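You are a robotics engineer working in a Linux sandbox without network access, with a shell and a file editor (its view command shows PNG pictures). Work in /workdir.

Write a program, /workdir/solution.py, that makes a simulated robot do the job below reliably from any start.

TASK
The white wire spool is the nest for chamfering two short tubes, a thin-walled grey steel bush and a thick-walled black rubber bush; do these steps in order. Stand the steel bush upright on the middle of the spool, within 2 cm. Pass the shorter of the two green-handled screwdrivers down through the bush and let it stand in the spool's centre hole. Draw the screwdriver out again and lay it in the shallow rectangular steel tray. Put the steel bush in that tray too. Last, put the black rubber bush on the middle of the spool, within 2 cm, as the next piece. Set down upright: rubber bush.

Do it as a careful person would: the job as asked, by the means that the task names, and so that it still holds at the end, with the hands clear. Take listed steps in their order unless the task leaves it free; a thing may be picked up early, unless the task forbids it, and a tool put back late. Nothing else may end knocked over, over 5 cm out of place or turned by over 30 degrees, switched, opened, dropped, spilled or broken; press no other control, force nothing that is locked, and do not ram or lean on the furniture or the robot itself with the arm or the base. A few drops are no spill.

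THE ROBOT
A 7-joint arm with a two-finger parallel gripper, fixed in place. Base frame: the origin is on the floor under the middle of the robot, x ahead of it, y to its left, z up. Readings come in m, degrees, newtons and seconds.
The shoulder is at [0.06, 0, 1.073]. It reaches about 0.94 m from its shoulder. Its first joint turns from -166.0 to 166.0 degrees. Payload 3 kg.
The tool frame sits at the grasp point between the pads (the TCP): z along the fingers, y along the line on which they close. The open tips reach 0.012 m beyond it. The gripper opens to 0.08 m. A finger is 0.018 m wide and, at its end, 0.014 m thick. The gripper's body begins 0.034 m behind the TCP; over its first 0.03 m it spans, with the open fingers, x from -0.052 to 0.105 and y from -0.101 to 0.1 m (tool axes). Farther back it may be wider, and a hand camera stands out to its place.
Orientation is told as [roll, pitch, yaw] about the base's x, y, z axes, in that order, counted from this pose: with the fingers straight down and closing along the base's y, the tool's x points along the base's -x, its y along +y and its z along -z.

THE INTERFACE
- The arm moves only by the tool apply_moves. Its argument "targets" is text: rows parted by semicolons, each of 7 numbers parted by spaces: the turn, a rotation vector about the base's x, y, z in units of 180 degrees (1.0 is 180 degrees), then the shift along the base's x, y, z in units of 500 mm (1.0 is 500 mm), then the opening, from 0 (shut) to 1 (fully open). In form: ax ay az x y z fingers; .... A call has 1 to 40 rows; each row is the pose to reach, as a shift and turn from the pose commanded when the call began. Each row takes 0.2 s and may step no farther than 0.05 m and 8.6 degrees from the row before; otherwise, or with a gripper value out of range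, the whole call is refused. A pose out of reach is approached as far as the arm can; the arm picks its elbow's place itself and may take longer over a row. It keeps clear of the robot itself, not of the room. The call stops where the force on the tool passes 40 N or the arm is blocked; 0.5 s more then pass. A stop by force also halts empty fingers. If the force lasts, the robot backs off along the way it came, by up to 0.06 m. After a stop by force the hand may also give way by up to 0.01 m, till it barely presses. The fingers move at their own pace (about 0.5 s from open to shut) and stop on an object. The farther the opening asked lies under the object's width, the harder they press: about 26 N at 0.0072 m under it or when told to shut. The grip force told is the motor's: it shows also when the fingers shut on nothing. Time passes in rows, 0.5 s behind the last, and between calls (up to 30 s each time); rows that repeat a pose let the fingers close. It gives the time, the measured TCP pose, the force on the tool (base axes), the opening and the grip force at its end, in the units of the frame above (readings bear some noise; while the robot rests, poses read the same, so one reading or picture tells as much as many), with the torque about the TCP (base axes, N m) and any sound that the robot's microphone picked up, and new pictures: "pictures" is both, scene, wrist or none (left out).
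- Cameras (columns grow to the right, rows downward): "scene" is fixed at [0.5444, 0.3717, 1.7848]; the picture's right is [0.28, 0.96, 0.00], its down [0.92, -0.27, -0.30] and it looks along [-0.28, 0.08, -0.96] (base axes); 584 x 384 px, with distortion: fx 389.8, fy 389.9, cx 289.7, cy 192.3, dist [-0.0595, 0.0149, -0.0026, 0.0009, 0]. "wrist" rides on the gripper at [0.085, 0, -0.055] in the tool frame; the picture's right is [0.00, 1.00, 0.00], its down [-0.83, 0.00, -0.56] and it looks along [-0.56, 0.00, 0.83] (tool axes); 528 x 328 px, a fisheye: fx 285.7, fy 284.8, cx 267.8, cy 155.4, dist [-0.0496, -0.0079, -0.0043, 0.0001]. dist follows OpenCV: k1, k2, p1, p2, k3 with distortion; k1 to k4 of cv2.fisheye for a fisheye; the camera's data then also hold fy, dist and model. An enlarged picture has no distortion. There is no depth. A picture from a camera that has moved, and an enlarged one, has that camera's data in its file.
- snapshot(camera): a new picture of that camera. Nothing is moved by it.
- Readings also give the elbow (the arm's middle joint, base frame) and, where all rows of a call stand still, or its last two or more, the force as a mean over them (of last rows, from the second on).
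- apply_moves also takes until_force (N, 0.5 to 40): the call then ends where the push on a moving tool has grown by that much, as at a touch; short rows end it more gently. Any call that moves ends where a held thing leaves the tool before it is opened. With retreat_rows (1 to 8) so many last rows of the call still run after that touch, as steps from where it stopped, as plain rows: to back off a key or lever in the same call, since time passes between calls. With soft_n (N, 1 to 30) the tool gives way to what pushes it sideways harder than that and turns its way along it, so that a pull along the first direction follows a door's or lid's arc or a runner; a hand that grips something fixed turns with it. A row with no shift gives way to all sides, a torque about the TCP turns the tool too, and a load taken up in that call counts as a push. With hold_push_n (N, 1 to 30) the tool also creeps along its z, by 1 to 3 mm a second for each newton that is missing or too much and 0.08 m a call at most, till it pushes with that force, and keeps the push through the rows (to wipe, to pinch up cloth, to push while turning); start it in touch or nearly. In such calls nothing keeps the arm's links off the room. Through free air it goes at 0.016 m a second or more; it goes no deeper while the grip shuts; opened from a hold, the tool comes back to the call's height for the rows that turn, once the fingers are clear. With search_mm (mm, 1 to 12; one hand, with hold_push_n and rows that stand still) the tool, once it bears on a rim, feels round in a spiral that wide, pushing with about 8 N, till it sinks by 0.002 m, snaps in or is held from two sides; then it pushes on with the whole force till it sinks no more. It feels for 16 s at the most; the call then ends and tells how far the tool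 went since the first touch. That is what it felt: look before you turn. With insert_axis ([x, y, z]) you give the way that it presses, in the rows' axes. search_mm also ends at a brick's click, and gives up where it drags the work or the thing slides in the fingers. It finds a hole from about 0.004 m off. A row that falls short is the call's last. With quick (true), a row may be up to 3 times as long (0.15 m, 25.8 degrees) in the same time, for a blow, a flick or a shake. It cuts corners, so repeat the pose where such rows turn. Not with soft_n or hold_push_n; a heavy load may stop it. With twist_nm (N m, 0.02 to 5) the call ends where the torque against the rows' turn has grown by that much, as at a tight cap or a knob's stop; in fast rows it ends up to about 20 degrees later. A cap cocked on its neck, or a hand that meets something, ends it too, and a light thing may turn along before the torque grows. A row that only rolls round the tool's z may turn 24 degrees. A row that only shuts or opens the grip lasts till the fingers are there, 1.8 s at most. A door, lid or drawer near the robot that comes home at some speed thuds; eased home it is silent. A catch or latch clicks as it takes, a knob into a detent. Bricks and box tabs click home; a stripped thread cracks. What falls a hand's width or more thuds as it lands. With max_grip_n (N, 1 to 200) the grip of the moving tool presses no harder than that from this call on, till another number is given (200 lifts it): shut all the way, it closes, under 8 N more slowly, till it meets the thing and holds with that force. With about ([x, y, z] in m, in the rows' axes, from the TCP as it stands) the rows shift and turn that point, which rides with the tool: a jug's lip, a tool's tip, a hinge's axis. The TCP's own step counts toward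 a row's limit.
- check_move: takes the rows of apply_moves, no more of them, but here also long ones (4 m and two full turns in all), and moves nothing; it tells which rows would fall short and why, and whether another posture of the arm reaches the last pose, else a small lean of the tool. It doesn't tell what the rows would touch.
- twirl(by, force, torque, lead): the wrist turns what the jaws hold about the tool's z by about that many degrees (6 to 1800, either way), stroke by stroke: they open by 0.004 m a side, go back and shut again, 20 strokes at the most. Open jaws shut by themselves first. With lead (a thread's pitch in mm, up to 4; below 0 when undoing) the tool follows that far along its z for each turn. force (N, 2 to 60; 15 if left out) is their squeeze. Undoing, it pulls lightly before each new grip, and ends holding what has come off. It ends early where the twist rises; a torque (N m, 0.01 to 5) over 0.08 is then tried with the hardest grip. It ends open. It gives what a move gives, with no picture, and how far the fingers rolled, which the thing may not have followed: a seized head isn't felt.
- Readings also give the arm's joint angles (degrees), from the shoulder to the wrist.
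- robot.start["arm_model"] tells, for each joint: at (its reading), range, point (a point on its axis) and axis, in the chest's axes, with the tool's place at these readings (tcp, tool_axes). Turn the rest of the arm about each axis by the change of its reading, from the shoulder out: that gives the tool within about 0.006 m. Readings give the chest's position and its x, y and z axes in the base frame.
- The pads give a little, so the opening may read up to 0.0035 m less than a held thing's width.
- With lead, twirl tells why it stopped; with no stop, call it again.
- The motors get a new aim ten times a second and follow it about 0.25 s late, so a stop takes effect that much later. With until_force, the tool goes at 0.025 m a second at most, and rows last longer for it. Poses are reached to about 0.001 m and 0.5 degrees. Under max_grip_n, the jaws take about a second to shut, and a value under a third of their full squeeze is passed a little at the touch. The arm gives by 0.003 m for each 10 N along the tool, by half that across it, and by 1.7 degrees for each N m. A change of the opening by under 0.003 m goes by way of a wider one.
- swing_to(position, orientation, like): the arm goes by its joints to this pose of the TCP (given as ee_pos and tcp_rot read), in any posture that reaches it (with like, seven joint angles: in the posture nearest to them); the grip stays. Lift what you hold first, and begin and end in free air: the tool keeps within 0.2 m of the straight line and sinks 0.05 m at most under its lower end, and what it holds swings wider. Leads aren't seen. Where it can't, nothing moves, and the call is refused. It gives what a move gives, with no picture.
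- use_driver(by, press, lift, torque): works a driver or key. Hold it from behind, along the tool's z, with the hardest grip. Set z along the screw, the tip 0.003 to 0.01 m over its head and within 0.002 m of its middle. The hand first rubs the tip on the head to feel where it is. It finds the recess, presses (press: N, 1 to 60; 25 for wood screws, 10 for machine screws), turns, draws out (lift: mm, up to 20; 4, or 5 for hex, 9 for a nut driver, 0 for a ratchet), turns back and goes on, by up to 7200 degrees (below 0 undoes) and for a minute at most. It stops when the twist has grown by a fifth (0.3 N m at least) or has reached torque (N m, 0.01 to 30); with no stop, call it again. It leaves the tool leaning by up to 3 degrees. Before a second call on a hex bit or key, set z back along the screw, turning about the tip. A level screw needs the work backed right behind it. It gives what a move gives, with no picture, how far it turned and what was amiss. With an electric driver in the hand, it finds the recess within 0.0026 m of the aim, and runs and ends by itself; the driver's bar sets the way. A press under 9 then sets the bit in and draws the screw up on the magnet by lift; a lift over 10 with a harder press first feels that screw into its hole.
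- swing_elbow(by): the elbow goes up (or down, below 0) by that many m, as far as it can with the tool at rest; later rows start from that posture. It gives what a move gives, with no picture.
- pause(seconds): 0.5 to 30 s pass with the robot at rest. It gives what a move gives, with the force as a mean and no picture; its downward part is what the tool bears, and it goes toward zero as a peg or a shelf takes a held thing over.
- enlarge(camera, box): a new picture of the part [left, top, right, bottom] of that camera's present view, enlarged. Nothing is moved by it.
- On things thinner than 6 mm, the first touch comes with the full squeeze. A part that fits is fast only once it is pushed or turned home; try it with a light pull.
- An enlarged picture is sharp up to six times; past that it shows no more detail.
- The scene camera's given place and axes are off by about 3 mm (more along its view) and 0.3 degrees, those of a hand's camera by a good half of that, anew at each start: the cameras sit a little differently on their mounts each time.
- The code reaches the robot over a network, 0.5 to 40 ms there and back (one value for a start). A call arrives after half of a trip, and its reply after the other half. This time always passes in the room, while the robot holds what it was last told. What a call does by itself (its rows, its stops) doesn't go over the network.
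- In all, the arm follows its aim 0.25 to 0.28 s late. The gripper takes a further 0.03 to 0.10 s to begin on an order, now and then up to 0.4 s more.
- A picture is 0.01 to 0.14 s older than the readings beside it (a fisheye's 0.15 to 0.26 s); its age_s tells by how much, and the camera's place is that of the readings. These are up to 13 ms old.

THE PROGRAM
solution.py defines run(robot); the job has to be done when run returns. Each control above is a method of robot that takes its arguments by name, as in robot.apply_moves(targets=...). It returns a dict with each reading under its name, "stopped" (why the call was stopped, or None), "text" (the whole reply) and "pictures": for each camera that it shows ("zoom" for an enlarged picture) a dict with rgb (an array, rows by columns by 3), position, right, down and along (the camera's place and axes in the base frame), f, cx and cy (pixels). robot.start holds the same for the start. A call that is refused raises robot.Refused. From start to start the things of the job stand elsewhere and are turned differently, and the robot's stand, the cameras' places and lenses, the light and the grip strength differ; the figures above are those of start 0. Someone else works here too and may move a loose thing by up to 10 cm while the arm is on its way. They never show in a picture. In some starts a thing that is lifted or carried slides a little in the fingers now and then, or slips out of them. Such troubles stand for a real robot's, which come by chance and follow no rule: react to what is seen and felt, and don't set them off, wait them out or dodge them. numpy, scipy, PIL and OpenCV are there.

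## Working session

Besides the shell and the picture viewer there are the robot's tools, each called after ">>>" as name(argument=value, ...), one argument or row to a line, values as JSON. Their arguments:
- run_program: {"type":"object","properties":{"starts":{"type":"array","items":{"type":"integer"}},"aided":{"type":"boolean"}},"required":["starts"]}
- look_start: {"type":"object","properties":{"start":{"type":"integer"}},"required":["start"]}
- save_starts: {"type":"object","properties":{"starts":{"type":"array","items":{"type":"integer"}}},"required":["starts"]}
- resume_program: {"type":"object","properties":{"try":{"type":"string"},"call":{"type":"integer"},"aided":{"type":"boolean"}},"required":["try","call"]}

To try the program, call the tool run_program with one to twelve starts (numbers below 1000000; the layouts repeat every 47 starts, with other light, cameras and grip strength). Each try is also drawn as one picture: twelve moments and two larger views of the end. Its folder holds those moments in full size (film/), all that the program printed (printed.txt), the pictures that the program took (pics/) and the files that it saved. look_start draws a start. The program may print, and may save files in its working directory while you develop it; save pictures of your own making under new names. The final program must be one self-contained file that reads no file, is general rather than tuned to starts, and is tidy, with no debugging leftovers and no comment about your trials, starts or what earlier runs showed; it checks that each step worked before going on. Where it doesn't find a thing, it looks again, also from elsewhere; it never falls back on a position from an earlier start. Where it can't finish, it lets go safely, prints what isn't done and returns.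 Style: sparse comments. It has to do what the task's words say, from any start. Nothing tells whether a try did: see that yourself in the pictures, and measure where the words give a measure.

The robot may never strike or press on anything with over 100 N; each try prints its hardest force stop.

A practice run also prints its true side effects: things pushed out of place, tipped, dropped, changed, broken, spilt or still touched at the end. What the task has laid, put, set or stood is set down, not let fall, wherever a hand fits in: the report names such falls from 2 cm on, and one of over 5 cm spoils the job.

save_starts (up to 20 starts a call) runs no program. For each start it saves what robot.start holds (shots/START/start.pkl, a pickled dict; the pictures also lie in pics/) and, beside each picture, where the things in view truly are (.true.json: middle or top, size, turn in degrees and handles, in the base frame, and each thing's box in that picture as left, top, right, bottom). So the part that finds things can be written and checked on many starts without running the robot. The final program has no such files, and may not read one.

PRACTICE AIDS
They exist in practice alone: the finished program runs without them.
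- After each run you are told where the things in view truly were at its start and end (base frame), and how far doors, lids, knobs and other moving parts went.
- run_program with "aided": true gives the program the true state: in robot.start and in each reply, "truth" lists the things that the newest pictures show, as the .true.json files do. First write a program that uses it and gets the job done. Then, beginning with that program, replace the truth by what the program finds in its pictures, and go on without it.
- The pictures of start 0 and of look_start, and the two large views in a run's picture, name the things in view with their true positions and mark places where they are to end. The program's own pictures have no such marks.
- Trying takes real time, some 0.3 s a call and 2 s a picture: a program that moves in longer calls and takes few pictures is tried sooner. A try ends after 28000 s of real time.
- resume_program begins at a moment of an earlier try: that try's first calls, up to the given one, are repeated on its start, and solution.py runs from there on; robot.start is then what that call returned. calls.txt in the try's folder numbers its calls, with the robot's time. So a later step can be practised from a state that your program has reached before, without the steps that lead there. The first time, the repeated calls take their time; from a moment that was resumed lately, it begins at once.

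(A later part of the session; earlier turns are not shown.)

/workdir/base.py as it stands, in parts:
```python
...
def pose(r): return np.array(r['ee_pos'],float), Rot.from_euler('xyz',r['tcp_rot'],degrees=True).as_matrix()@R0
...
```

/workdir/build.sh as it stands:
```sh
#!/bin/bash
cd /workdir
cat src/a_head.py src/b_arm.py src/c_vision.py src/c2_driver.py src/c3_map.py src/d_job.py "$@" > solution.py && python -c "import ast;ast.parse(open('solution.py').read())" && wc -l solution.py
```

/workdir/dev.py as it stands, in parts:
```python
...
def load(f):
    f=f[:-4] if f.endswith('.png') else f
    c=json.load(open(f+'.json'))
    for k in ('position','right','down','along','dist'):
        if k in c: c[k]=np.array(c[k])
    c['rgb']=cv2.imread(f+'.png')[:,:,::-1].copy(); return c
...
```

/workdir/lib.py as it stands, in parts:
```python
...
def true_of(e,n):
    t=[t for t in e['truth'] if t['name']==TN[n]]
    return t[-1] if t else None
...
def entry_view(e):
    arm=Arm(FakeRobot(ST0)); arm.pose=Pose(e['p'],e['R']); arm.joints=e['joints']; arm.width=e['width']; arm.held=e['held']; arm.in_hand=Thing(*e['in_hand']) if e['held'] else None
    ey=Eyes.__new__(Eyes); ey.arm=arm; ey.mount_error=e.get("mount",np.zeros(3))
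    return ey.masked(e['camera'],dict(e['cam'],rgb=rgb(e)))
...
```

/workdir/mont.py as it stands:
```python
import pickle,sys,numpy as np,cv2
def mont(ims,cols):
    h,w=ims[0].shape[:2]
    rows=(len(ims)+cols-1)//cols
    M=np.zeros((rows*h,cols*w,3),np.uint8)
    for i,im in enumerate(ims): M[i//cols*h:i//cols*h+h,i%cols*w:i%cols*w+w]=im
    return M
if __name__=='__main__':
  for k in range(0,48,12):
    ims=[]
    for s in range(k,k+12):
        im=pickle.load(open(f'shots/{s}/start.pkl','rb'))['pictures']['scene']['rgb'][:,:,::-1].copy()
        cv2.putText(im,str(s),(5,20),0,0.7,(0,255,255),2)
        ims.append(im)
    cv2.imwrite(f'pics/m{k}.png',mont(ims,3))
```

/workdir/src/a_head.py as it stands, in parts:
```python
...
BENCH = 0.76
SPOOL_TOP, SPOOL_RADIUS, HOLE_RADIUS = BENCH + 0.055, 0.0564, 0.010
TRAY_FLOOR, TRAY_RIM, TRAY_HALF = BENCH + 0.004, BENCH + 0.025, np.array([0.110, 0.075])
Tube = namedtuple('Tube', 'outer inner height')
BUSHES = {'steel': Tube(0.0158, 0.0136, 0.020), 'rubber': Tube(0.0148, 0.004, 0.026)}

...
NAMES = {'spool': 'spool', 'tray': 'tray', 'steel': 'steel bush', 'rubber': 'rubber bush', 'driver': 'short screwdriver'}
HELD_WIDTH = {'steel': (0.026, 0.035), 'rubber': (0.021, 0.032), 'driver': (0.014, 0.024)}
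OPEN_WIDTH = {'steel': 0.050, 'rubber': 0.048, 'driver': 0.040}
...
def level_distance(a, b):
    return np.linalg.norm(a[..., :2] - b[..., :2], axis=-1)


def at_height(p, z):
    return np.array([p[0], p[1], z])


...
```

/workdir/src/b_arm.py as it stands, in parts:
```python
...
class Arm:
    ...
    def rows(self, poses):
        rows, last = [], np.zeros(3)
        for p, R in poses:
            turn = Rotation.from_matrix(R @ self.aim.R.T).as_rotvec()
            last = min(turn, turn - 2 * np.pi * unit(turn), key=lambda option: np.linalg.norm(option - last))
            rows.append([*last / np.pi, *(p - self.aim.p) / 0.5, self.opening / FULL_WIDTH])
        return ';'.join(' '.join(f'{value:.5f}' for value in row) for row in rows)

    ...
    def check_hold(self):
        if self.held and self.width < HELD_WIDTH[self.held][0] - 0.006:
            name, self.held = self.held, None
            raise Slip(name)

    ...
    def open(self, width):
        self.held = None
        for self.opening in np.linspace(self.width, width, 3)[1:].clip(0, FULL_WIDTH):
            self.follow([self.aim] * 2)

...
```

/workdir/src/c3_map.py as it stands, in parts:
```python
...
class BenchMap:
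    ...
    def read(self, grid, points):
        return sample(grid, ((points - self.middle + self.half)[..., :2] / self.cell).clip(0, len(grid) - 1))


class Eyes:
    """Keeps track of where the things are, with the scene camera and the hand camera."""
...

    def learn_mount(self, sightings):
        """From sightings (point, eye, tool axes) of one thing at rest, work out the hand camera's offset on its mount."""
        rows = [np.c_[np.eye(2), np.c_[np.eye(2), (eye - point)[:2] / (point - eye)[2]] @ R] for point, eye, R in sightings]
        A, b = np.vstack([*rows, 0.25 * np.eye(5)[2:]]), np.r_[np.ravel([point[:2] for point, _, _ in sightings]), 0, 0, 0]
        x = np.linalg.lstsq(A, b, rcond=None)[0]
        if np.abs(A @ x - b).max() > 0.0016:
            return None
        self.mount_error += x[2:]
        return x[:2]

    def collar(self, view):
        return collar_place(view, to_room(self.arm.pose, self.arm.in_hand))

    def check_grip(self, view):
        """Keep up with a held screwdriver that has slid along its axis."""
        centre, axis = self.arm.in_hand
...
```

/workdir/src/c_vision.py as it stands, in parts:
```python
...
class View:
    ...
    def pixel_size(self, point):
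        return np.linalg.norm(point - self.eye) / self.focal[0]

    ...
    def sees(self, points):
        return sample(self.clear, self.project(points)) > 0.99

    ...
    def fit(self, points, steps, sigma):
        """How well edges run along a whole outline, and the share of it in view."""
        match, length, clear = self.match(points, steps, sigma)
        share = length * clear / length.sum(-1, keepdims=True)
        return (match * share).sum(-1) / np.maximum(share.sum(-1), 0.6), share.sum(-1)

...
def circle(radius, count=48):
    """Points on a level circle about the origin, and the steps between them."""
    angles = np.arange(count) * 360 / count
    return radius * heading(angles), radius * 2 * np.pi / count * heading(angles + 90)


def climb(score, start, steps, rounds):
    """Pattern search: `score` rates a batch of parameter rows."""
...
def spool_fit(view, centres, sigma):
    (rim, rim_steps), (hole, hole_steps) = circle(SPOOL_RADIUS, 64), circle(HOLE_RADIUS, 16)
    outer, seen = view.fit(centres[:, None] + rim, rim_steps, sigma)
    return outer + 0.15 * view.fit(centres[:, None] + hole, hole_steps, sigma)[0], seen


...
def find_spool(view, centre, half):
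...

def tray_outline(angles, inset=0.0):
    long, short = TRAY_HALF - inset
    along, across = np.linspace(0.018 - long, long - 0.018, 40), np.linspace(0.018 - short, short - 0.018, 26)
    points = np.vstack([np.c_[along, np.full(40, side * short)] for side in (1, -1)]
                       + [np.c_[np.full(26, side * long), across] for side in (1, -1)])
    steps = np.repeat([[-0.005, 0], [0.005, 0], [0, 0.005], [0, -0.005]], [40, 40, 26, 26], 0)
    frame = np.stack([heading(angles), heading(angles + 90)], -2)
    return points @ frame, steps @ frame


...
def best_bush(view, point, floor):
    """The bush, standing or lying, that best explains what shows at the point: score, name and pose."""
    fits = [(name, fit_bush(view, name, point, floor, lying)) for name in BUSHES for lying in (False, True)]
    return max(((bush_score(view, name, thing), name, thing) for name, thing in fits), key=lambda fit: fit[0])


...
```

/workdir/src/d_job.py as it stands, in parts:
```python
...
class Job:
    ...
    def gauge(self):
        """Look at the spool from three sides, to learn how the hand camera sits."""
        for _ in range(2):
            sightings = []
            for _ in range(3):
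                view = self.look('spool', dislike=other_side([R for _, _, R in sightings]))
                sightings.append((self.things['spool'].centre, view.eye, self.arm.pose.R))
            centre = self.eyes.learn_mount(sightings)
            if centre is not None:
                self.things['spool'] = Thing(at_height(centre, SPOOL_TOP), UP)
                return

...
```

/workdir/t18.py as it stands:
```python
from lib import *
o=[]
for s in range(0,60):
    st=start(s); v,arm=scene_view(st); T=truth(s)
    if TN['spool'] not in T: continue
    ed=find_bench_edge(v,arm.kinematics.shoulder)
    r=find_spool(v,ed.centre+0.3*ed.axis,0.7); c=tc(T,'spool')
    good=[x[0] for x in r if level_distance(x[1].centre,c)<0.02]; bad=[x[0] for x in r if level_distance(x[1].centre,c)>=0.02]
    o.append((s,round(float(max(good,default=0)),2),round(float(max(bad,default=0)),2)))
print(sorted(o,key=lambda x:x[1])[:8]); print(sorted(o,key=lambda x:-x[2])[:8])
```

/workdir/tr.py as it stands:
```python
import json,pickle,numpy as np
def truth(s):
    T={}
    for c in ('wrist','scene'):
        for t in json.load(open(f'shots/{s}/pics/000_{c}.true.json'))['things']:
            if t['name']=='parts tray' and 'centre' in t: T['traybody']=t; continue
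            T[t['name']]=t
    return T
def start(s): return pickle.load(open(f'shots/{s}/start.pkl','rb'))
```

```bash
cd /workdir && cat > t24.py <<'E'
from lib import *
for run in sorted(glob.glob('runs/01[01]*/log.pkl')):
    L=pickle.load(open(run,'rb')); o=[]
    for i,e in enumerate(L):
        t=true_of(e,'spool')
        if e['camera']!='wrist' or e['zoom'] or not t: continue
        v=entry_view(e); c=at_height(np.array(t.get('centre',t.get('top'))),SPOOL_TOP)
        rim,steps=circle(1.0,64)
        if v.sees(c+SPOOL_RADIUS*rim).mean()<0.8: continue
        def score(X,sig): return v.fit(np.c_[X[:,:2],[SPOOL_TOP]*len(X)][:,None]+X[:,2,None,None]*rim,steps*.056,sig)[0]
        x=np.r_[c[:2],SPOOL_RADIUS]
        for st in (.002,.0007): x=climb(lambda X:score(X,st/v.pixel_size(c)),x,[st]*3,3)
        d=np.linalg.norm(c-v.eye)
        o.append((round(d,3),round(100*(x[2]/SPOOL_RADIUS-1),1),round(1e3*d*(x[2]/SPOOL_RADIUS-1),1),round(score(x[None],1)[0],2),i))
    o=[x for x in sorted(o) if x[3]>.4]
    print(run.split('/')[1],t and t['foot_top_z']); print('   ',' '.join('(%.2f %+.1f%% %+.1fmm %.2f #%d)'%x for x in o[::len(o)//8+1]))
E
python t24.py
```

```text
010_start17 [0.76, 0.815]
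    (0.10 -14.2% -14.8mm 0.63 #51) (0.19 -0.3% -0.5mm 0.77 #2) (0.20 +0.9% +1.8mm 0.69 #37) (0.20 -0.3% -0.5mm 0.73 #19) (0.20 +0.3% +0.6mm 0.73 #12) (0.23 +0.3% +0.7mm 0.74 #54)
010_start2 [0.76, 0.815]
    (0.09 -8.8% -8.0mm 0.49 #27) (0.15 -1.2% -1.8mm 0.69 #45) (0.19 -0.6% -1.1mm 0.81 #2) (0.20 -0.8% -1.7mm 0.71 #7) (0.20 -1.2% -2.3mm 0.80 #21) (0.23 -0.6% -1.3mm 0.75 #30)
010_start31 [0.76, 0.817]
    (0.11 -5.7% -6.2mm 0.50 #48) (0.19 -0.3% -0.6mm 0.54 #109) (0.19 -0.3% -0.5mm 0.55 #82) (0.19 +0.0% +0.0mm 0.55 #85) (0.20 -1.8% -3.5mm 0.51 #25) (0.36 +0.3% +1.1mm 0.71 #138) (0.36 +0.9% +3.2mm 0.70 #99) (0.36 +1.2% +4.3mm 0.71 #105)
010_start6 [0.76, 0.815]
    (0.10 -3.0% -3.2mm 0.71 #55) (0.15 -1.5% -2.2mm 0.57 #13) (0.20 -0.9% -1.7mm 0.78 #46) (0.20 -0.9% -1.8mm 0.76 #40) (0.20 -1.2% -2.3mm 0.55 #11) (0.20 -0.6% -1.2mm 0.77 #63) (0.20 +0.0% +0.0mm 0.74 #26) (0.30 -0.9% -2.6mm 0.76 #77)
011_start15 [0.76, 0.815]
    (0.11 +2.9% +3.3mm 0.61 #40) (0.19 +1.2% +2.3mm 0.78 #6) (0.20 +1.8% +3.5mm 0.75 #24) (0.20 +1.2% +2.4mm 0.80 #32) (0.24 +0.9% +2.1mm 0.81 #43) (0.66 -30.5% -202.6mm 0.57 #59)
011_start17 [0.76, 0.815]
    (0.10 +4.4% +4.6mm 0.71 #15) (0.19 -0.6% -1.1mm 0.53 #3) (0.19 +0.3% +0.6mm 0.74 #4) (0.23 +0.6% +1.5mm 0.75 #18) (0.39 +3.9% +15.0mm 0.74 #26) (0.39 +3.6% +14.1mm 0.74 #24)
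011_start30 [0.76, 0.815]
    (0.10 -8.4% -8.6mm 0.69 #26) (0.15 -3.0% -4.3mm 0.67 #36) (0.15 -2.9% -4.4mm 0.65 #50) (0.19 -3.2% -6.1mm 0.59 #2) (0.19 -2.0% -3.8mm 0.67 #51) (0.19 -2.3% -4.4mm 0.81 #3) (0.20 -1.8% -3.5mm 0.64 #34) (0.23 -1.5% -3.3mm 0.70 #29)
011_start31 [0.76, 0.817]
    (0.10 -8.0% -8.3mm 0.46 #16) (0.15 -1.8% -2.7mm 0.53 #33) (0.19 -1.5% -2.8mm 0.65 #5) (0.19 -0.9% -1.7mm 0.63 #3) (0.20 -1.5% -2.9mm 0.77 #11) (0.23 -1.5% -3.3mm 0.67 #19)
011_start38 [0.76, 0.815]
    (0.10 -21.4% -22.5mm 0.74 #16) (0.19 -2.0% -3.8mm 0.82 #3) (0.19 -1.7% -3.3mm 0.63 #5) (0.23 -1.5% -3.4mm 0.79 #19) (0.42 +10.4% +43.1mm 0.52 #35) (0.42 +14.1% +59.7mm 0.52 #33)
011_start6 [0.76, 0.815]
    (0.09 +2.0% +1.8mm 0.42 #36) (0.15 -0.9% -1.4mm 0.69 #27) (0.19 -1.2% -2.2mm 0.79 #4) (0.19 -0.3% -0.5mm 0.76 #22) (0.20 -0.6% -1.2mm 0.78 #28)
```

```bash
cd /workdir && python - <<'E'
p='src/a_head.py'; s=open(p).read()
s=s.replace("BENCH + 0.055, 0.0564, 0.010","BENCH + 0.055, 0.056, 0.010").replace("Tube(0.0158, 0.0136, 0.020), 'rubber': Tube(0.0148, 0.004, 0.026)","Tube(0.016, 0.0138, 0.020), 'rubber': Tube(0.0147, 0.004, 0.026)")
open(p,'w').write(s)
p='src/c_vision.py'; s=open(p).read()
s=s.replace("""def tray_outline(angles, inset=0.0):""","""def spool_height(view, centre):
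    \"\"\"The height of the spool's face, as its size in the picture tells it.\"\"\"
    ways = np.array([[1, 0, 0], [0, 1, 0], (centre - view.eye) / (centre - view.eye)[2]])
    x = np.zeros(3)
    for step in (0.0014, 0.0005):
        x = climb(lambda batch: spool_fit(view, centre + batch @ ways, step / view.pixel_size(centre))[0], x, [step, step, 3 * step], 3)
    return centre[2] + x[2]


def tray_outline(angles, inset=0.0):""")
open(p,'w').write(s)
p='src/c3_map.py'; s=open(p).read()
a=s.index("    def learn_mount"); b=s.index("    def collar(self")
s=s[:a]+'''    def learn_mount(self, sightings):
        """From sightings (centre, view, tool axes) of the spool, work out the hand camera's offset on its mount."""
        A, b = [0.25 * np.eye(5)[2:]], [np.zeros(3)]
        for centre, view, R in sightings:
            slope = (view.eye - centre)[:2] / (centre - view.eye)[2]
            A += [np.c_[np.eye(2), np.c_[np.eye(2), slope] @ R], 0.5 * np.r_[0, 0, R[2]][None]]
            b += [centre[:2], [0.5 * (spool_height(view, centre) - SPOOL_TOP)]]
        A, b = np.vstack(A), np.concatenate(b)
        x = np.linalg.lstsq(A, b, rcond=None)[0]
        if np.abs(A @ x - b).max() > 0.0018:
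            return None
        self.mount_error += x[2:]
        return x[:2]

'''+s[b:]
open(p,'w').write(s)
p='src/d_job.py'; s=open(p).read()
s=s.replace("sightings.append((self.things['spool'].centre, view.eye, self.arm.pose.R))","sightings.append((self.things['spool'].centre, view, self.arm.pose.R))")
open(p,'w').write(s)
E
cat > t25.py <<'E'
from lib import *
for run in sorted(glob.glob('runs/011*/log.pkl')):
    L=pickle.load(open(run,'rb'))
    ix=[i for i,e in enumerate(L) if e['camera']=='wrist' and not e['zoom']][:3]
    S=[]
    for i in ix:
        e=L[i]; v=entry_view(e); c=find_spool(v,e['things']['spool'][0],.16)[0]
        S.append((c[1].centre,v,e['R']))
    ey=Eyes.__new__(Eyes); ey.mount_error=np.zeros(3); r=ey.learn_mount(S)
    print(run.split('/')[1],r,ey.mount_error*1e3,L[-1]['mount']*1e3,[round(1e3*(spool_height(v,c)-SPOOL_TOP),1) for c,v,R in S])
    old=L[-1]['mount']; rows={}
    for tag,m in (('old',old),('new',ey.mount_error)):
        for i,e in enumerate(L[:60]):
            if i<=ix[-1] or e['camera']!='wrist': continue
            v=entry_view(dict(e,mount=m))
            for p,f in e.get('spots',[])[:1]:
                s,n,th=best_bush(v,p,f); t=true_of(e,n)
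                if t and np.linalg.norm(np.array(t['centre'])-th.centre)<.02: rows.setdefault((tag,n),[]).append((s,1e3*level_distance(np.array(t['centre']),th.centre)))
                elif s>.27: print('   wrong',tag,i,n,s)
            t=true_of(e,'spool')
            if t and not e['zoom'] and e['held'] in BUSHES:
                c=np.array(t.get('centre',t.get('top')))
                if level_distance(c,e['p'])<.03:
                    s,th=find_spool(v,c,.015)[0]; rows.setdefault((tag,'spool'),[]).append((s,1e3*level_distance(c,th.centre)))
    for k in sorted(rows,key=lambda k:k[::-1]): r=np.array(rows[k]); print('   ',k,len(r),'score min %.2f mean %.2f  err mean %.1f max %.1f'%(r[:,0].min(),r[:,0].mean(),r[:,1].mean(),r[:,1].max()))
E
python t25.py; python t18.py
```

```text
011_start15 [0.154 0.602] [ 1.939 -0.216 -2.832] [ 0.295 -0.019 -0.067] [np.float64(3.5), np.float64(3.1), np.float64(3.5)]
    ('new', 'spool') 1 score min 0.73 mean 0.73  err mean 1.2 max 1.2
    ('old', 'spool') 1 score min 0.44 mean 0.44  err mean 2.5 max 2.5
    ('new', 'steel') 8 score min 0.52 mean 0.59  err mean 1.1 max 1.6
    ('old', 'steel') 8 score min 0.40 mean 0.44  err mean 1.8 max 3.3
011_start17 [0.325 0.486] [ 3.926 -0.247 -0.722] [ 2.656 -0.271  1.286] [np.float64(1.0), np.float64(0.4), np.float64(1.4)]
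    ('new', 'spool') 1 score min 0.51 mean 0.51  err mean 1.7 max 1.7
    ('old', 'spool') 1 score min 0.52 mean 0.52  err mean 1.5 max 1.5
    ('new', 'steel') 3 score min 0.57 mean 0.69  err mean 1.6 max 3.3
    ('old', 'steel') 3 score min 0.55 mean 0.65  err mean 1.6 max 2.8
011_start30 [0.256 0.476] [-0.09   1.034  3.622] [1.343 0.882 0.564] [np.float64(-4.2), np.float64(-2.8), np.float64(-3.8)]
   wrong old 46 steel 0.2904422811732386
   wrong old 49 steel 0.30813375828084666
    ('new', 'rubber') 8 score min 0.44 mean 0.54  err mean 0.3 max 0.6
    ('old', 'rubber') 6 score min 0.31 mean 0.41  err mean 0.7 max 1.4
    ('new', 'spool') 6 score min 0.56 mean 0.68  err mean 0.9 max 1.4
    ('old', 'spool') 6 score min 0.32 mean 0.41  err mean 1.5 max 2.0
    ('new', 'steel') 7 score min 0.44 mean 0.58  err mean 0.7 max 1.4
    ('old', 'steel') 7 score min 0.41 mean 0.49  err mean 1.0 max 1.4
011_start31 [0.43  0.437] [-0.624 -2.758  0.793] [-0.457 -2.597 -0.209] [np.float64(-0.3), np.float64(-1.3), np.float64(-1.0)]
    ('new', 'rubber') 3 score min 0.44 mean 0.48  err mean 1.4 max 2.1
    ('old', 'rubber') 3 score min 0.40 mean 0.49  err mean 1.4 max 1.7
    ('new', 'spool') 2 score min 0.63 mean 0.70  err mean 1.1 max 1.1
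    ('old', 'spool') 2 score min 0.57 mean 0.61  err mean 0.9 max 1.1
    ('new', 'steel') 7 score min 0.40 mean 0.53  err mean 1.3 max 2.1
    ('old', 'steel') 7 score min 0.45 mean 0.52  err mean 1.0 max 1.4
011_start38 [0.414 0.312] [-0.714 -0.213  1.948] [ 0.012  0.102 -0.102] [np.float64(-2.1), np.float64(-2.8), np.float64(-1.7)]
    ('new', 'spool') 1 score min 0.64 mean 0.64  err mean 2.5 max 2.5
    ('old', 'spool') 1 score min 0.49 mean 0.49  err mean 2.3 max 2.3
    ('new', 'steel') 3 score min 0.46 mean 0.51  err mean 1.3 max 1.6
    ('old', 'steel') 3 score min 0.48 mean 0.56  err mean 1.9 max 2.2
011_start6 [0.256 0.446] [0.129 0.995 0.586] [0.183 1.033 0.057] [np.float64(-1.0), np.float64(-1.0), np.float64(0.4)]
    ('new', 'spool') 1 score min 0.80 mean 0.80  err mean 1.1 max 1.1
    ('old', 'spool') 1 score min 0.80 mean 0.80  err mean 1.3 max 1.3
    ('new', 'steel') 10 score min 0.54 mean 0.60  err mean 0.6 max 1.0
    ('old', 'steel') 10 score min 0.56 mean 0.62  err mean 0.7 max 1.2
[(39, 0.88, 0.3), (45, 0.88, 0.3), (50, 0.88, 0.37), (37, 0.89, 0.08), (57, 0.89, 0.35), (4, 0.9, 0.35), (5, 0.9, 0.27), (40, 0.9, 0.14)]
[(12, 0.91, 0.53), (49, 0.96, 0.5), (30, 0.95, 0.46), (43, 0.97, 0.45), (47, 0.92, 0.45), (20, 0.97, 0.44), (52, 0.92, 0.44), (46, 0.91, 0.43)]
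```

```bash
cd /workdir && sed -i "s/HELD_WIDTH = {'steel': (0.026, 0.035)/HELD_WIDTH = {'steel': (0.028, 0.035)/" src/a_head.py && sed -i "s/self.width < HELD_WIDTH\[self.held\]\[0\] - 0.006/self.width < 0.6 * HELD_WIDTH[self.held][0]/" src/b_arm.py && grep -n "HELD_WIDTH" src/*.py && ./build.sh src/t_log.py
```

```text
src/a_head.py:21:HELD_WIDTH = {'steel': (0.028, 0.035), 'rubber': (0.021, 0.032), 'driver': (0.014, 0.024)}
src/b_arm.py:99:        if self.held and self.width < 0.6 * HELD_WIDTH[self.held][0]:
src/b_arm.py:153:        low, high = HELD_WIDTH[name]
1738 solution.py
```

>>> run_program(
  starts=[6,15,17,38,45,9,24,11,25,10,33,2],
  aided=true,
)

```text
start 6: the program ran to its end; ended at 343 s after 263 calls; force stops 0; side effects: none; picture: runs/012_start6/film.png
truly, at the start (base frame, m): steel bush middle [0.303, 0.552, 0.77], turned -35.0 degrees; winding wire spool middle [0.257, 0.445, 0.787], turned -168.0 degrees; short screwdriver middle [0.215, 0.607, 0.77], turned 78.0 degrees; parts tray top [0.539, 0.629, 0.764], turned 47.0 degrees; hard rubber bush middle [0.472, 0.22, 0.773], turned -156.0 degrees
truly, at the end (base frame, m): steel bush middle [0.548, 0.571, 0.774], turned -151.0 degrees; winding wire spool middle [0.257, 0.445, 0.787], turned -168.0 degrees; short screwdriver middle [0.532, 0.634, 0.774], turned 47.0 degrees; parts tray top [0.539, 0.629, 0.764], turned 47.0 degrees; hard rubber bush middle [0.254, 0.446, 0.828], turned 147.0 degrees; parts tray middle [0.539, 0.629, 0.772], turned 47.0 degrees; plastic tub middle [0.75, 0.453, 0.803], turned 135.0 degrees; slot insulating paper middle [0.716, 0.699, 0.76], its own corners [[0.758, 0.72, 0.76], [0.685, 0.736, 0.76], [0.673, 0.677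, 0.76], [0.746, 0.662, 0.76]], 100% lying open; leather wallet middle [0.806, 0.647, 0.774], turned 121.0 degrees; winding wire middle [0.314, 0.534, 0.776]; finned motor housing middle [0.691, 0.853, 0.827], turned 135.0 degrees; burnt fan stator middle [0.976, 0.594, 0.837], turned 155.0 degrees; thin screwdriver middle [0.491, 0.882, 0.766], turned -98.0 degrees; burnt fan bottom cover middle [0.976, 0.594, 0.778], turned 155.0 degrees
truly, parts that move: combination pliers handle turns from 0 (shut) to 32 (open) degrees: 0 at the start, 0 to 0 on the way, 0 at the end
the rubber bush slipped out of the fingers; trying again

start 15: the program ran to its end; ended at 344 s after 238 calls; force stops 0; side effects: none; picture: runs/012_start15/film.png
truly, at the start (base frame, m): steel bush middle [0.198, 0.754, 0.77], turned -63.0 degrees; winding wire spool middle [0.154, 0.602, 0.787], turned -143.0 degrees; short screwdriver middle [-0.008, 0.761, 0.77], turned -86.0 degrees; parts tray top [0.387, 0.699, 0.764], turned 113.0 degrees; hard rubber bush middle [0.313, 0.433, 0.773], turned -106.0 degrees; winding wire middle [0.182, 0.707, 0.776]
truly, at the end (base frame, m): steel bush middle [0.368, 0.653, 0.774], turned -155.0 degrees; winding wire spool middle [0.154, 0.602, 0.787], turned -143.0 degrees; short screwdriver middle [0.389, 0.7, 0.774], turned 114.0 degrees; parts tray top [0.387, 0.699, 0.764], turned 113.0 degrees; hard rubber bush middle [0.153, 0.602, 0.828], turned -90.0 degrees; parts tray middle [0.387, 0.699, 0.772], turned 113.0 degrees; winding wire middle [0.182, 0.707, 0.776]; plastic tub middle [0.679, 0.523, 0.803], turned 135.0 degrees; slot insulating paper middle [0.645, 0.769, 0.76], its own corners [[0.688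, 0.791, 0.76], [0.614, 0.806, 0.76], [0.602, 0.748, 0.76], [0.675, 0.732, 0.76]], 100% lying open; leather wallet middle [0.736, 0.718, 0.774], turned 121.0 degrees; finned motor housing middle [0.62, 0.924, 0.827], turned 135.0 degrees; thin screwdriver middle [0.421, 0.952, 0.766], turned -98.0 degrees
truly, parts that move: combination pliers handle turns from 0 (shut) to 32 (open) degrees: 0 at the start, 0 to 0 on the way, 0 at the end; tare key slides from 0 (shut) to 2 (open) mm: -0 at the start, -0 to -0 on the way, -0 at the end
the steel bush slipped out of the fingers; trying again

start 17: the program ran to its end; ended at 230 s after 168 calls; force stops 0; side effects: none; picture: runs/012_start17/film.png
truly, at the start (base frame, m): steel bush middle [0.057, 0.875, 0.77], turned 179.0 degrees; winding wire spool middle [0.326, 0.486, 0.787], turned -137.0 degrees; short screwdriver middle [0.026, 0.738, 0.77], turned 19.0 degrees; parts tray top [0.505, 0.723, 0.764], turned -3.0 degrees; hard rubber bush middle [0.559, 0.486, 0.773], turned 5.0 degrees
truly, at the end (base frame, m): steel bush middle [0.537, 0.685, 0.774], turned -62.0 degrees; winding wire spool middle [0.326, 0.486, 0.787], turned -137.0 degrees; short screwdriver middle [0.504, 0.723, 0.774], turned 23.0 degrees; parts tray top [0.505, 0.723, 0.764], turned -3.0 degrees; hard rubber bush middle [0.327, 0.486, 0.828], turned 19.0 degrees; parts tray middle [0.505, 0.723, 0.772], turned -3.0 degrees; winding wire middle [0.344, 0.594, 0.776]; plastic tub middle [0.714, 0.559, 0.803], turned 135.0 degrees; slot insulating paper middle [0.68, 0.805, 0.76], its own corners [[0.723, 0.826, 0.76], [0.65, 0.842, 0.76], [0.637, 0.783, 0.76], [0.711, 0.768, 0.76]], 100%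 lying open; leather wallet middle [0.771, 0.753, 0.774], turned 121.0 degrees; finned motor housing middle [0.655, 0.959, 0.827], turned 135.0 degrees; thin screwdriver middle [0.456, 0.988, 0.766], turned -98.0 degrees
truly, parts that move: tare key slides from 0 (shut) to 2 (open) mm: -0 at the start, -0 to -0 on the way, -0 at the end; combination pliers handle turns from 0 (shut) to 32 (open) degrees: 0 at the start, 0 to 0 on the way, 0 at the end

start 38: the program ran to its end; ended at 247 s after 184 calls; force stops 0; side effects: none; picture: runs/012_start38/film.png
truly, at the start (base frame, m): steel bush middle [0.268, 0.429, 0.77], turned 19.0 degrees; winding wire spool middle [0.413, 0.313, 0.787], turned -56.0 degrees; short screwdriver middle [0.275, 0.538, 0.77], turned -143.0 degrees; parts tray top [0.496, 0.501, 0.764], turned -139.0 degrees; hard rubber bush middle [0.576, 0.264, 0.773], turned -45.0 degrees; winding wire middle [0.337, 0.377, 0.774]; parts tray middle [0.496, 0.501, 0.772], turned -139.0 degrees
truly, at the end (base frame, m): steel bush middle [0.529, 0.467, 0.774], turned 31.0 degrees; winding wire spool middle [0.413, 0.313, 0.787], turned -56.0 degrees; short screwdriver middle [0.499, 0.508, 0.774], turned 42.0 degrees; parts tray top [0.496, 0.501, 0.764], turned -139.0 degrees; hard rubber bush middle [0.414, 0.313, 0.828], turned -45.0 degrees; parts tray middle [0.496, 0.501, 0.772], turned -139.0 degrees; winding wire middle [0.372, 0.366, 0.819]; plastic tub middle [0.714, 0.417, 0.803], turned 135.0 degrees; slot insulating paper middle [0.68, 0.663, 0.76], its own corners [[0.723, 0.685, 0.76], [0.65, 0.7, 0.76], [0.637, 0.642, 0.76], [0.711, 0.626, 0.76]], 100% lying open; leather wallet middle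 [0.771, 0.612, 0.774], turned 121.0 degrees; finned motor housing middle [0.655, 0.818, 0.827], turned 135.0 degrees
truly, parts that move: combination pliers handle turns from 0 (shut) to 32 (open) degrees: 0 at the start, 0 to 0 on the way, 0 at the end

start 45: the program ran to its end; ended at 308 s after 230 calls; force stops 0; side effects: none; picture: runs/012_start45/film.png
truly, at the start (base frame, m): steel bush middle [0.219, 0.639, 0.77], turned -55.0 degrees; winding wire spool middle [0.088, 0.576, 0.787], turned -99.0 degrees; short screwdriver middle [-0.039, 0.741, 0.77], turned -176.0 degrees; parts tray top [0.397, 0.65, 0.764], turned -136.0 degrees; hard rubber bush middle [0.303, 0.371, 0.773], turned 28.0 degrees; parts tray middle [0.397, 0.65, 0.772], turned -136.0 degrees
truly, at the end (base frame, m): steel bush middle [0.401, 0.596, 0.774], turned -126.0 degrees; winding wire spool middle [0.088, 0.576, 0.787], turned -99.0 degrees; short screwdriver middle [0.399, 0.648, 0.774], turned 44.0 degrees; parts tray top [0.397, 0.65, 0.764], turned -136.0 degrees; hard rubber bush middle [0.089, 0.577, 0.828], turned 55.0 degrees; parts tray middle [0.397, 0.65, 0.772], turned -136.0 degrees; plastic tub middle [0.643, 0.488, 0.803], turned 135.0 degrees; slot insulating paper middle [0.609, 0.734, 0.76], its own corners [[0.652, 0.756, 0.76], [0.579, 0.771, 0.76], [0.567, 0.712, 0.76], [0.64, 0.697, 0.76]], 100% lying open; finned motor housing middle [0.585, 0.888, 0.827], turned 135.0 degrees; leather wallet middle [0.7, 0.683, 0.774], turned 121.0 degrees; winding wire middle [0.061, 0.698, 0.776]; thin screwdriver middle [0.385, 0.917, 0.766], turned -98.0 degrees
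truly, parts that move: combination pliers handle turns from 0 (shut) to 32 (open) degrees: 0 at the start, 0 to 0 on the way, 0 at the end; tare key slides from 0 (shut) to 2 (open) mm: -0 at the start, -0 to -0 on the way, -0 at the end
the screwdriver did not go through the bush into the hole; trying again
the steel bush slipped out of the fingers; trying again

start 9: the program ran to its end; ended at 366 s after 269 calls; force stops 0; side effects: none; picture: runs/012_start9/film.png
truly, at the start (base frame, m): steel bush middle [0.676, 0.49, 0.77], turned -95.0 degrees; winding wire spool middle [0.656, 0.069, 0.787], turned -176.0 degrees; short screwdriver middle [0.516, 0.584, 0.77], turned 69.0 degrees; parts tray top [0.756, 0.274, 0.764], turned 33.0 degrees; hard rubber bush middle [0.55, 0.137, 0.773], turned 118.0 degrees
truly, at the end (base frame, m): steel bush middle [0.707, 0.285, 0.774], turned -28.0 degrees; winding wire spool middle [0.656, 0.069, 0.787], turned -176.0 degrees; short screwdriver middle [0.756, 0.276, 0.774], turned 34.0 degrees; parts tray top [0.756, 0.274, 0.764], turned 33.0 degrees; hard rubber bush middle [0.656, 0.068, 0.828], turned 96.0 degrees; parts tray middle [0.756, 0.274, 0.772], turned 33.0 degrees; winding wire middle [0.735, 0.143, 0.778]; grey fan top cover middle [0.858, 0.622, 0.833], turned 130.0 degrees; grey fan stator middle [0.858, 0.622, 0.853], turned 130.0 degrees; grey fan bottom cover middle [0.858, 0.622, 0.794], turned 130.0 degrees; thin screwdriver middle [1.021, 0.376, 0.766], turned -143.0 degrees; combination pliers handle middle [0.97, 0.557, 0.767], turned to 0.0 degrees (shut 0.0, open 32.0); hexagonal pot middle [1.043, 0.465, 0.78], turned 96.0 degrees; combination pliers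 middle [0.951, 0.564, 0.767], turned -144.0 degrees
truly, parts that move: combination pliers handle turns from 0 (shut) to 32 (open) degrees: 0 at the start, 0 to 0 on the way, 0 at the end
the steel bush slipped out of the fingers; trying again
the screwdriver did not go through the bush into the hole; trying again
the screwdriver did not go through the bush into the hole; trying again
the screwdriver did not go through the bush into the hole; trying again

start 24: the program ran to its end; ended at 393 s after 308 calls; force stops 0; side effects: bush tipped; picture: runs/012_start24/film.png
truly, at the start (base frame, m): steel bush middle [0.173, 0.8, 0.77], turned 151.0 degrees; winding wire spool middle [0.467, 0.471, 0.787], turned 161.0 degrees; short screwdriver middle [0.244, 0.621, 0.77], turned -46.0 degrees; parts tray top [0.548, 0.713, 0.764], turned -137.0 degrees; hard rubber bush middle [0.632, 0.293, 0.773], turned -67.0 degrees
truly, at the end (base frame, m): steel bush middle [0.516, 0.637, 0.774], turned -69.0 degrees; winding wire spool middle [0.467, 0.471, 0.787], turned 161.0 degrees; short screwdriver middle [0.549, 0.707, 0.774], turned 34.0 degrees; parts tray top [0.545, 0.709, 0.764], turned -137.0 degrees; hard rubber bush middle [0.466, 0.472, 0.828], turned -52.0 degrees; winding wire middle [0.531, 0.528, 0.778]; parts tray middle [0.545, 0.709, 0.772], turned -137.0 degrees; plastic tub middle [0.785, 0.488, 0.803], turned 135.0 degrees; slot insulating paper middle [0.751, 0.734, 0.76], its own corners [[0.794, 0.756, 0.76], [0.72, 0.771, 0.76], [0.708, 0.712, 0.76], [0.781, 0.697, 0.76]], 100% lying open; finned motor housing middle [0.726, 0.888, 0.827], turned 135.0 degrees; thin screwdriver middle [0.527, 0.917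, 0.766], turned -98.0 degrees; leather wallet middle [0.842, 0.683, 0.774], turned 121.0 degrees; hexagonal pot middle [0.479, 0.996, 0.78], turned 141.0 degrees
truly, parts that move: combination pliers handle turns from 0 (shut) to 32 (open) degrees: 0 at the start, 0 to 0 on the way, 0 at the end; tare key slides from 0 (shut) to 2 (open) mm: -0 at the start, -0 to -0 on the way, -0 at the end
the steel bush slipped out of the fingers; trying again
the steel bush slipped out of the fingers; trying again
the steel bush slipped out of the fingers; trying again
the steel bush slipped out of the fingers; trying again
the steel bush slipped out of the fingers; trying again
the screwdriver did not go through the bush into the hole; trying again

start 11: the program ran to its end; ended at 273 s after 193 calls; force stops 0; side effects: none; picture: runs/012_start11/film.png
truly, at the start (base frame, m): steel bush middle [0.221, 0.626, 0.77], turned -25.0 degrees; winding wire spool middle [0.349, 0.416, 0.787], turned -43.0 degrees; short screwdriver middle [0.344, 0.563, 0.77], turned -36.0 degrees; parts tray top [0.428, 0.739, 0.764], turned 138.0 degrees; hard rubber bush middle [0.445, 0.474, 0.773], turned 101.0 degrees; winding wire middle [0.245, 0.426, 0.755]
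truly, at the end (base frame, m): steel bush middle [0.405, 0.759, 0.774], turned -171.0 degrees; winding wire spool middle [0.349, 0.416, 0.787], turned -43.0 degrees; short screwdriver middle [0.449, 0.718, 0.774], turned 8.0 degrees; parts tray top [0.428, 0.739, 0.764], turned 138.0 degrees; hard rubber bush middle [0.348, 0.418, 0.828], turned 102.0 degrees; parts tray middle [0.428, 0.739, 0.772], turned 138.0 degrees; thin screwdriver middle [0.491, 0.952, 0.766], turned -98.0 degrees; finned motor housing middle [0.691, 0.924, 0.827], turned 135.0 degrees; slot insulating paper middle [0.716, 0.769, 0.76], its own corners [[0.758, 0.791, 0.76], [0.685, 0.806, 0.76], [0.673, 0.748, 0.76], [0.746, 0.732, 0.76]], 100% lying open; hexagonal pot middle [0.444, 1.031, 0.78], turned 141.0 degrees; plastic tub middle [0.75, 0.523, 0.803], turned 135.0 degrees; combination pliers handle middle [0.327, 1.044, 0.767], turned to 0.0 degrees (shut 0.0, open 32.0); grey fan top cover middle [0.202, 1.011, 0.833], turned 175.0 degrees; winding wire middle [0.245, 0.426, 0.755]; combination pliers middle [0.309, 1.035, 0.767], turned -99.0 degrees; leather wallet middle [0.806, 0.718, 0.774], turned 121.0 degrees
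truly, parts that move: combination pliers handle turns from 0 (shut) to 32 (open) degrees: 0 at the start, 0 to 0 on the way, 0 at the end

start 25: the program ran to its end; ended at 319 s after 214 calls; force stops 0; side effects: none; picture: runs/012_start25/film.png
truly, at the start (base frame, m): steel bush middle [0.222, 0.57, 0.77], turned -168.0 degrees; winding wire spool middle [0.379, 0.496, 0.789], turned 140.0 degrees; short screwdriver middle [0.313, 0.405, 0.77], turned -64.0 degrees; parts tray top [0.488, 0.61, 0.764], turned -51.0 degrees; hard rubber bush middle [0.438, 0.358, 0.773], turned 17.0 degrees
truly, at the end (base frame, m): steel bush middle [0.478, 0.563, 0.774], turned -176.0 degrees; winding wire spool middle [0.379, 0.496, 0.789], turned 140.0 degrees; short screwdriver middle [0.486, 0.614, 0.774], turned 154.0 degrees; parts tray top [0.488, 0.61, 0.764], turned -51.0 degrees; hard rubber bush middle [0.378, 0.498, 0.829], turned 16.0 degrees; parts tray middle [0.488, 0.61, 0.772], turned -51.0 degrees; winding wire middle [0.383, 0.53, 0.764]; plastic tub middle [0.75, 0.453, 0.803], turned 135.0 degrees; slot insulating paper middle [0.716, 0.699, 0.76], its own corners [[0.758, 0.72, 0.76], [0.685, 0.736, 0.76], [0.673, 0.677, 0.76], [0.746, 0.662, 0.76]], 100% lying open; finned motor housing middle [0.691, 0.853, 0.827], turned 135.0 degrees; leather wallet middle [0.806, 0.647, 0.774], turned 121.0 degrees; thin screwdriver middle [0.491, 0.882, 0.766], turned -98.0 degrees
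truly, parts that move: combination pliers handle turns from 0 (shut) to 32 (open) degrees: 0 at the start, 0 to 0 on the way, 0 at the end

start 10: the program ran to its end; ended at 408 s after 282 calls; force stops 0; side effects: none; picture: runs/012_start10/film.png
truly, at the start (base frame, m): steel bush middle [0.237, 0.689, 0.77], turned -155.0 degrees; winding wire spool middle [0.261, 0.518, 0.787], turned -56.0 degrees; short screwdriver middle [0.217, 0.759, 0.77], turned -128.0 degrees; parts tray top [0.566, 0.636, 0.764], turned 135.0 degrees; hard rubber bush middle [0.461, 0.499, 0.773], turned -7.0 degrees; winding wire middle [0.16, 0.55, 0.76]
truly, at the end (base frame, m): steel bush middle [0.562, 0.587, 0.774], turned 106.0 degrees; winding wire spool middle [0.261, 0.518, 0.787], turned -56.0 degrees; short screwdriver middle [0.564, 0.641, 0.774], turned -20.0 degrees; parts tray top [0.566, 0.636, 0.764], turned 135.0 degrees; hard rubber bush middle [0.26, 0.52, 0.828], turned 6.0 degrees; parts tray middle [0.566, 0.636, 0.772], turned 135.0 degrees; plastic tub middle [0.75, 0.523, 0.803], turned 135.0 degrees; slot insulating paper middle [0.716, 0.769, 0.76], its own corners [[0.758, 0.791, 0.76], [0.685, 0.806, 0.76], [0.673, 0.748, 0.76], [0.746, 0.732, 0.76]], 100% lying open; leather wallet middle [0.806, 0.718, 0.774], turned 121.0 degrees; finned motor housing middle [0.691, 0.924, 0.827], turned 135.0 degrees
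truly, parts that move: combination pliers handle turns from 0 (shut) to 32 (open) degrees: 0 at the start, 0 to 0 on the way, 0 at the end
the short screwdriver slipped out of the fingers; trying again
the screwdriver did not go through the bush into the hole; trying again
the screwdriver did not go through the bush into the hole; trying again
the screwdriver did not go through the bush into the hole; trying again

start 33: the program ran to its end; ended at 221 s after 166 calls; force stops 0; side effects: none; picture: runs/012_start33/film.png
truly, at the start (base frame, m): steel bush middle [0.211, 0.631, 0.77], turned 180.0 degrees; winding wire spool middle [0.132, 0.554, 0.787], turned 125.0 degrees; short screwdriver middle [0.012, 0.701, 0.77], turned 26.0 degrees; parts tray top [0.409, 0.684, 0.764], turned 157.0 degrees; hard rubber bush middle [0.448, 0.216, 0.773], turned 172.0 degrees; winding wire middle [0.23, 0.539, 0.778]
truly, at the end (base frame, m): steel bush middle [0.429, 0.638, 0.774], turned 85.0 degrees; winding wire spool middle [0.132, 0.554, 0.787], turned 125.0 degrees; short screwdriver middle [0.41, 0.687, 0.774], turned 3.0 degrees; parts tray top [0.409, 0.684, 0.764], turned 157.0 degrees; hard rubber bush middle [0.132, 0.55, 0.828], turned -134.0 degrees; parts tray middle [0.409, 0.684, 0.772], turned 157.0 degrees; winding wire middle [0.23, 0.539, 0.778]; thin screwdriver middle [0.491, 0.882, 0.766], turned -98.0 degrees; slot insulating paper middle [0.716, 0.699, 0.76], its own corners [[0.758, 0.72, 0.76], [0.685, 0.736, 0.76], [0.673, 0.677, 0.76], [0.746, 0.662, 0.76]], 100% lying open; finned motor housing middle [0.691, 0.853, 0.827], turned 135.0 degrees; hexagonal pot middle [0.444, 0.96, 0.78], turned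 141.0 degrees; plastic tub middle [0.75, 0.453, 0.803], turned 135.0 degrees; grey fan top cover middle [0.202, 0.94, 0.833], turned 175.0 degrees; combination pliers handle middle [0.327, 0.974, 0.767], turned to 0.0 degrees (shut 0.0, open 32.0); grey fan stator middle [0.202, 0.94, 0.853], turned 175.0 degrees; combination pliers middle [0.309, 0.965, 0.767], turned -99.0 degrees
truly, parts that move: combination pliers handle turns from 0 (shut) to 32 (open) degrees: 0 at the start, 0 to 0 on the way, 0 at the end; tare key slides from 0 (shut) to 2 (open) mm: -0 at the start, -0 to -0 on the way, -0 at the end

start 2: the program ran to its end; ended at 426 s after 293 calls; force stops 0; side effects: none; picture: runs/012_start2/film.png
truly, at the start (base frame, m): steel bush middle [0.214, 0.63, 0.77], turned 165.0 degrees; winding wire spool middle [0.33, 0.53, 0.787], turned -78.0 degrees; short screwdriver middle [0.043, 0.788, 0.77], turned -48.0 degrees; parts tray top [0.417, 0.72, 0.764], turned -44.0 degrees; hard rubber bush middle [0.569, 0.313, 0.773], turned -126.0 degrees; winding wire middle [0.292, 0.661, 0.775]
truly, at the end (base frame, m): steel bush middle [0.469, 0.723, 0.774], turned -13.0 degrees; winding wire spool middle [0.33, 0.53, 0.787], turned -78.0 degrees; short screwdriver middle [0.413, 0.72, 0.774], turned 137.0 degrees; parts tray top [0.417, 0.72, 0.764], turned -44.0 degrees; hard rubber bush middle [0.329, 0.531, 0.828], turned -96.0 degrees; parts tray middle [0.417, 0.72, 0.772], turned -44.0 degrees; winding wire middle [0.292, 0.661, 0.775]; slot insulating paper middle [0.645, 0.769, 0.76], its own corners [[0.688, 0.791, 0.76], [0.614, 0.806, 0.76], [0.602, 0.748, 0.76], [0.675, 0.732, 0.76]], 100%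 lying open; plastic tub middle [0.679, 0.523, 0.803], turned 135.0 degrees; finned motor housing middle [0.62, 0.924, 0.827], turned 135.0 degrees; leather wallet middle [0.736, 0.718, 0.774], turned 121.0 degrees; thin screwdriver middle [0.421, 0.952, 0.766], turned -98.0 degrees; hexagonal pot middle [0.373, 1.031, 0.78], turned 141.0 degrees
truly, parts that move: combination pliers handle turns from 0 (shut) to 32 (open) degrees: 0 at the start, 0 to 0 on the way, 0 at the end; tare key slides from 0 (shut) to 2 (open) mm: -0 at the start, -0 to -0 on the way, -0 at the end
the screwdriver did not go through the bush into the hole; trying again
the screwdriver did not go through the bush into the hole; trying again
the screwdriver did not go through the bush into the hole; trying again
the short screwdriver slipped out of the fingers; trying again
```

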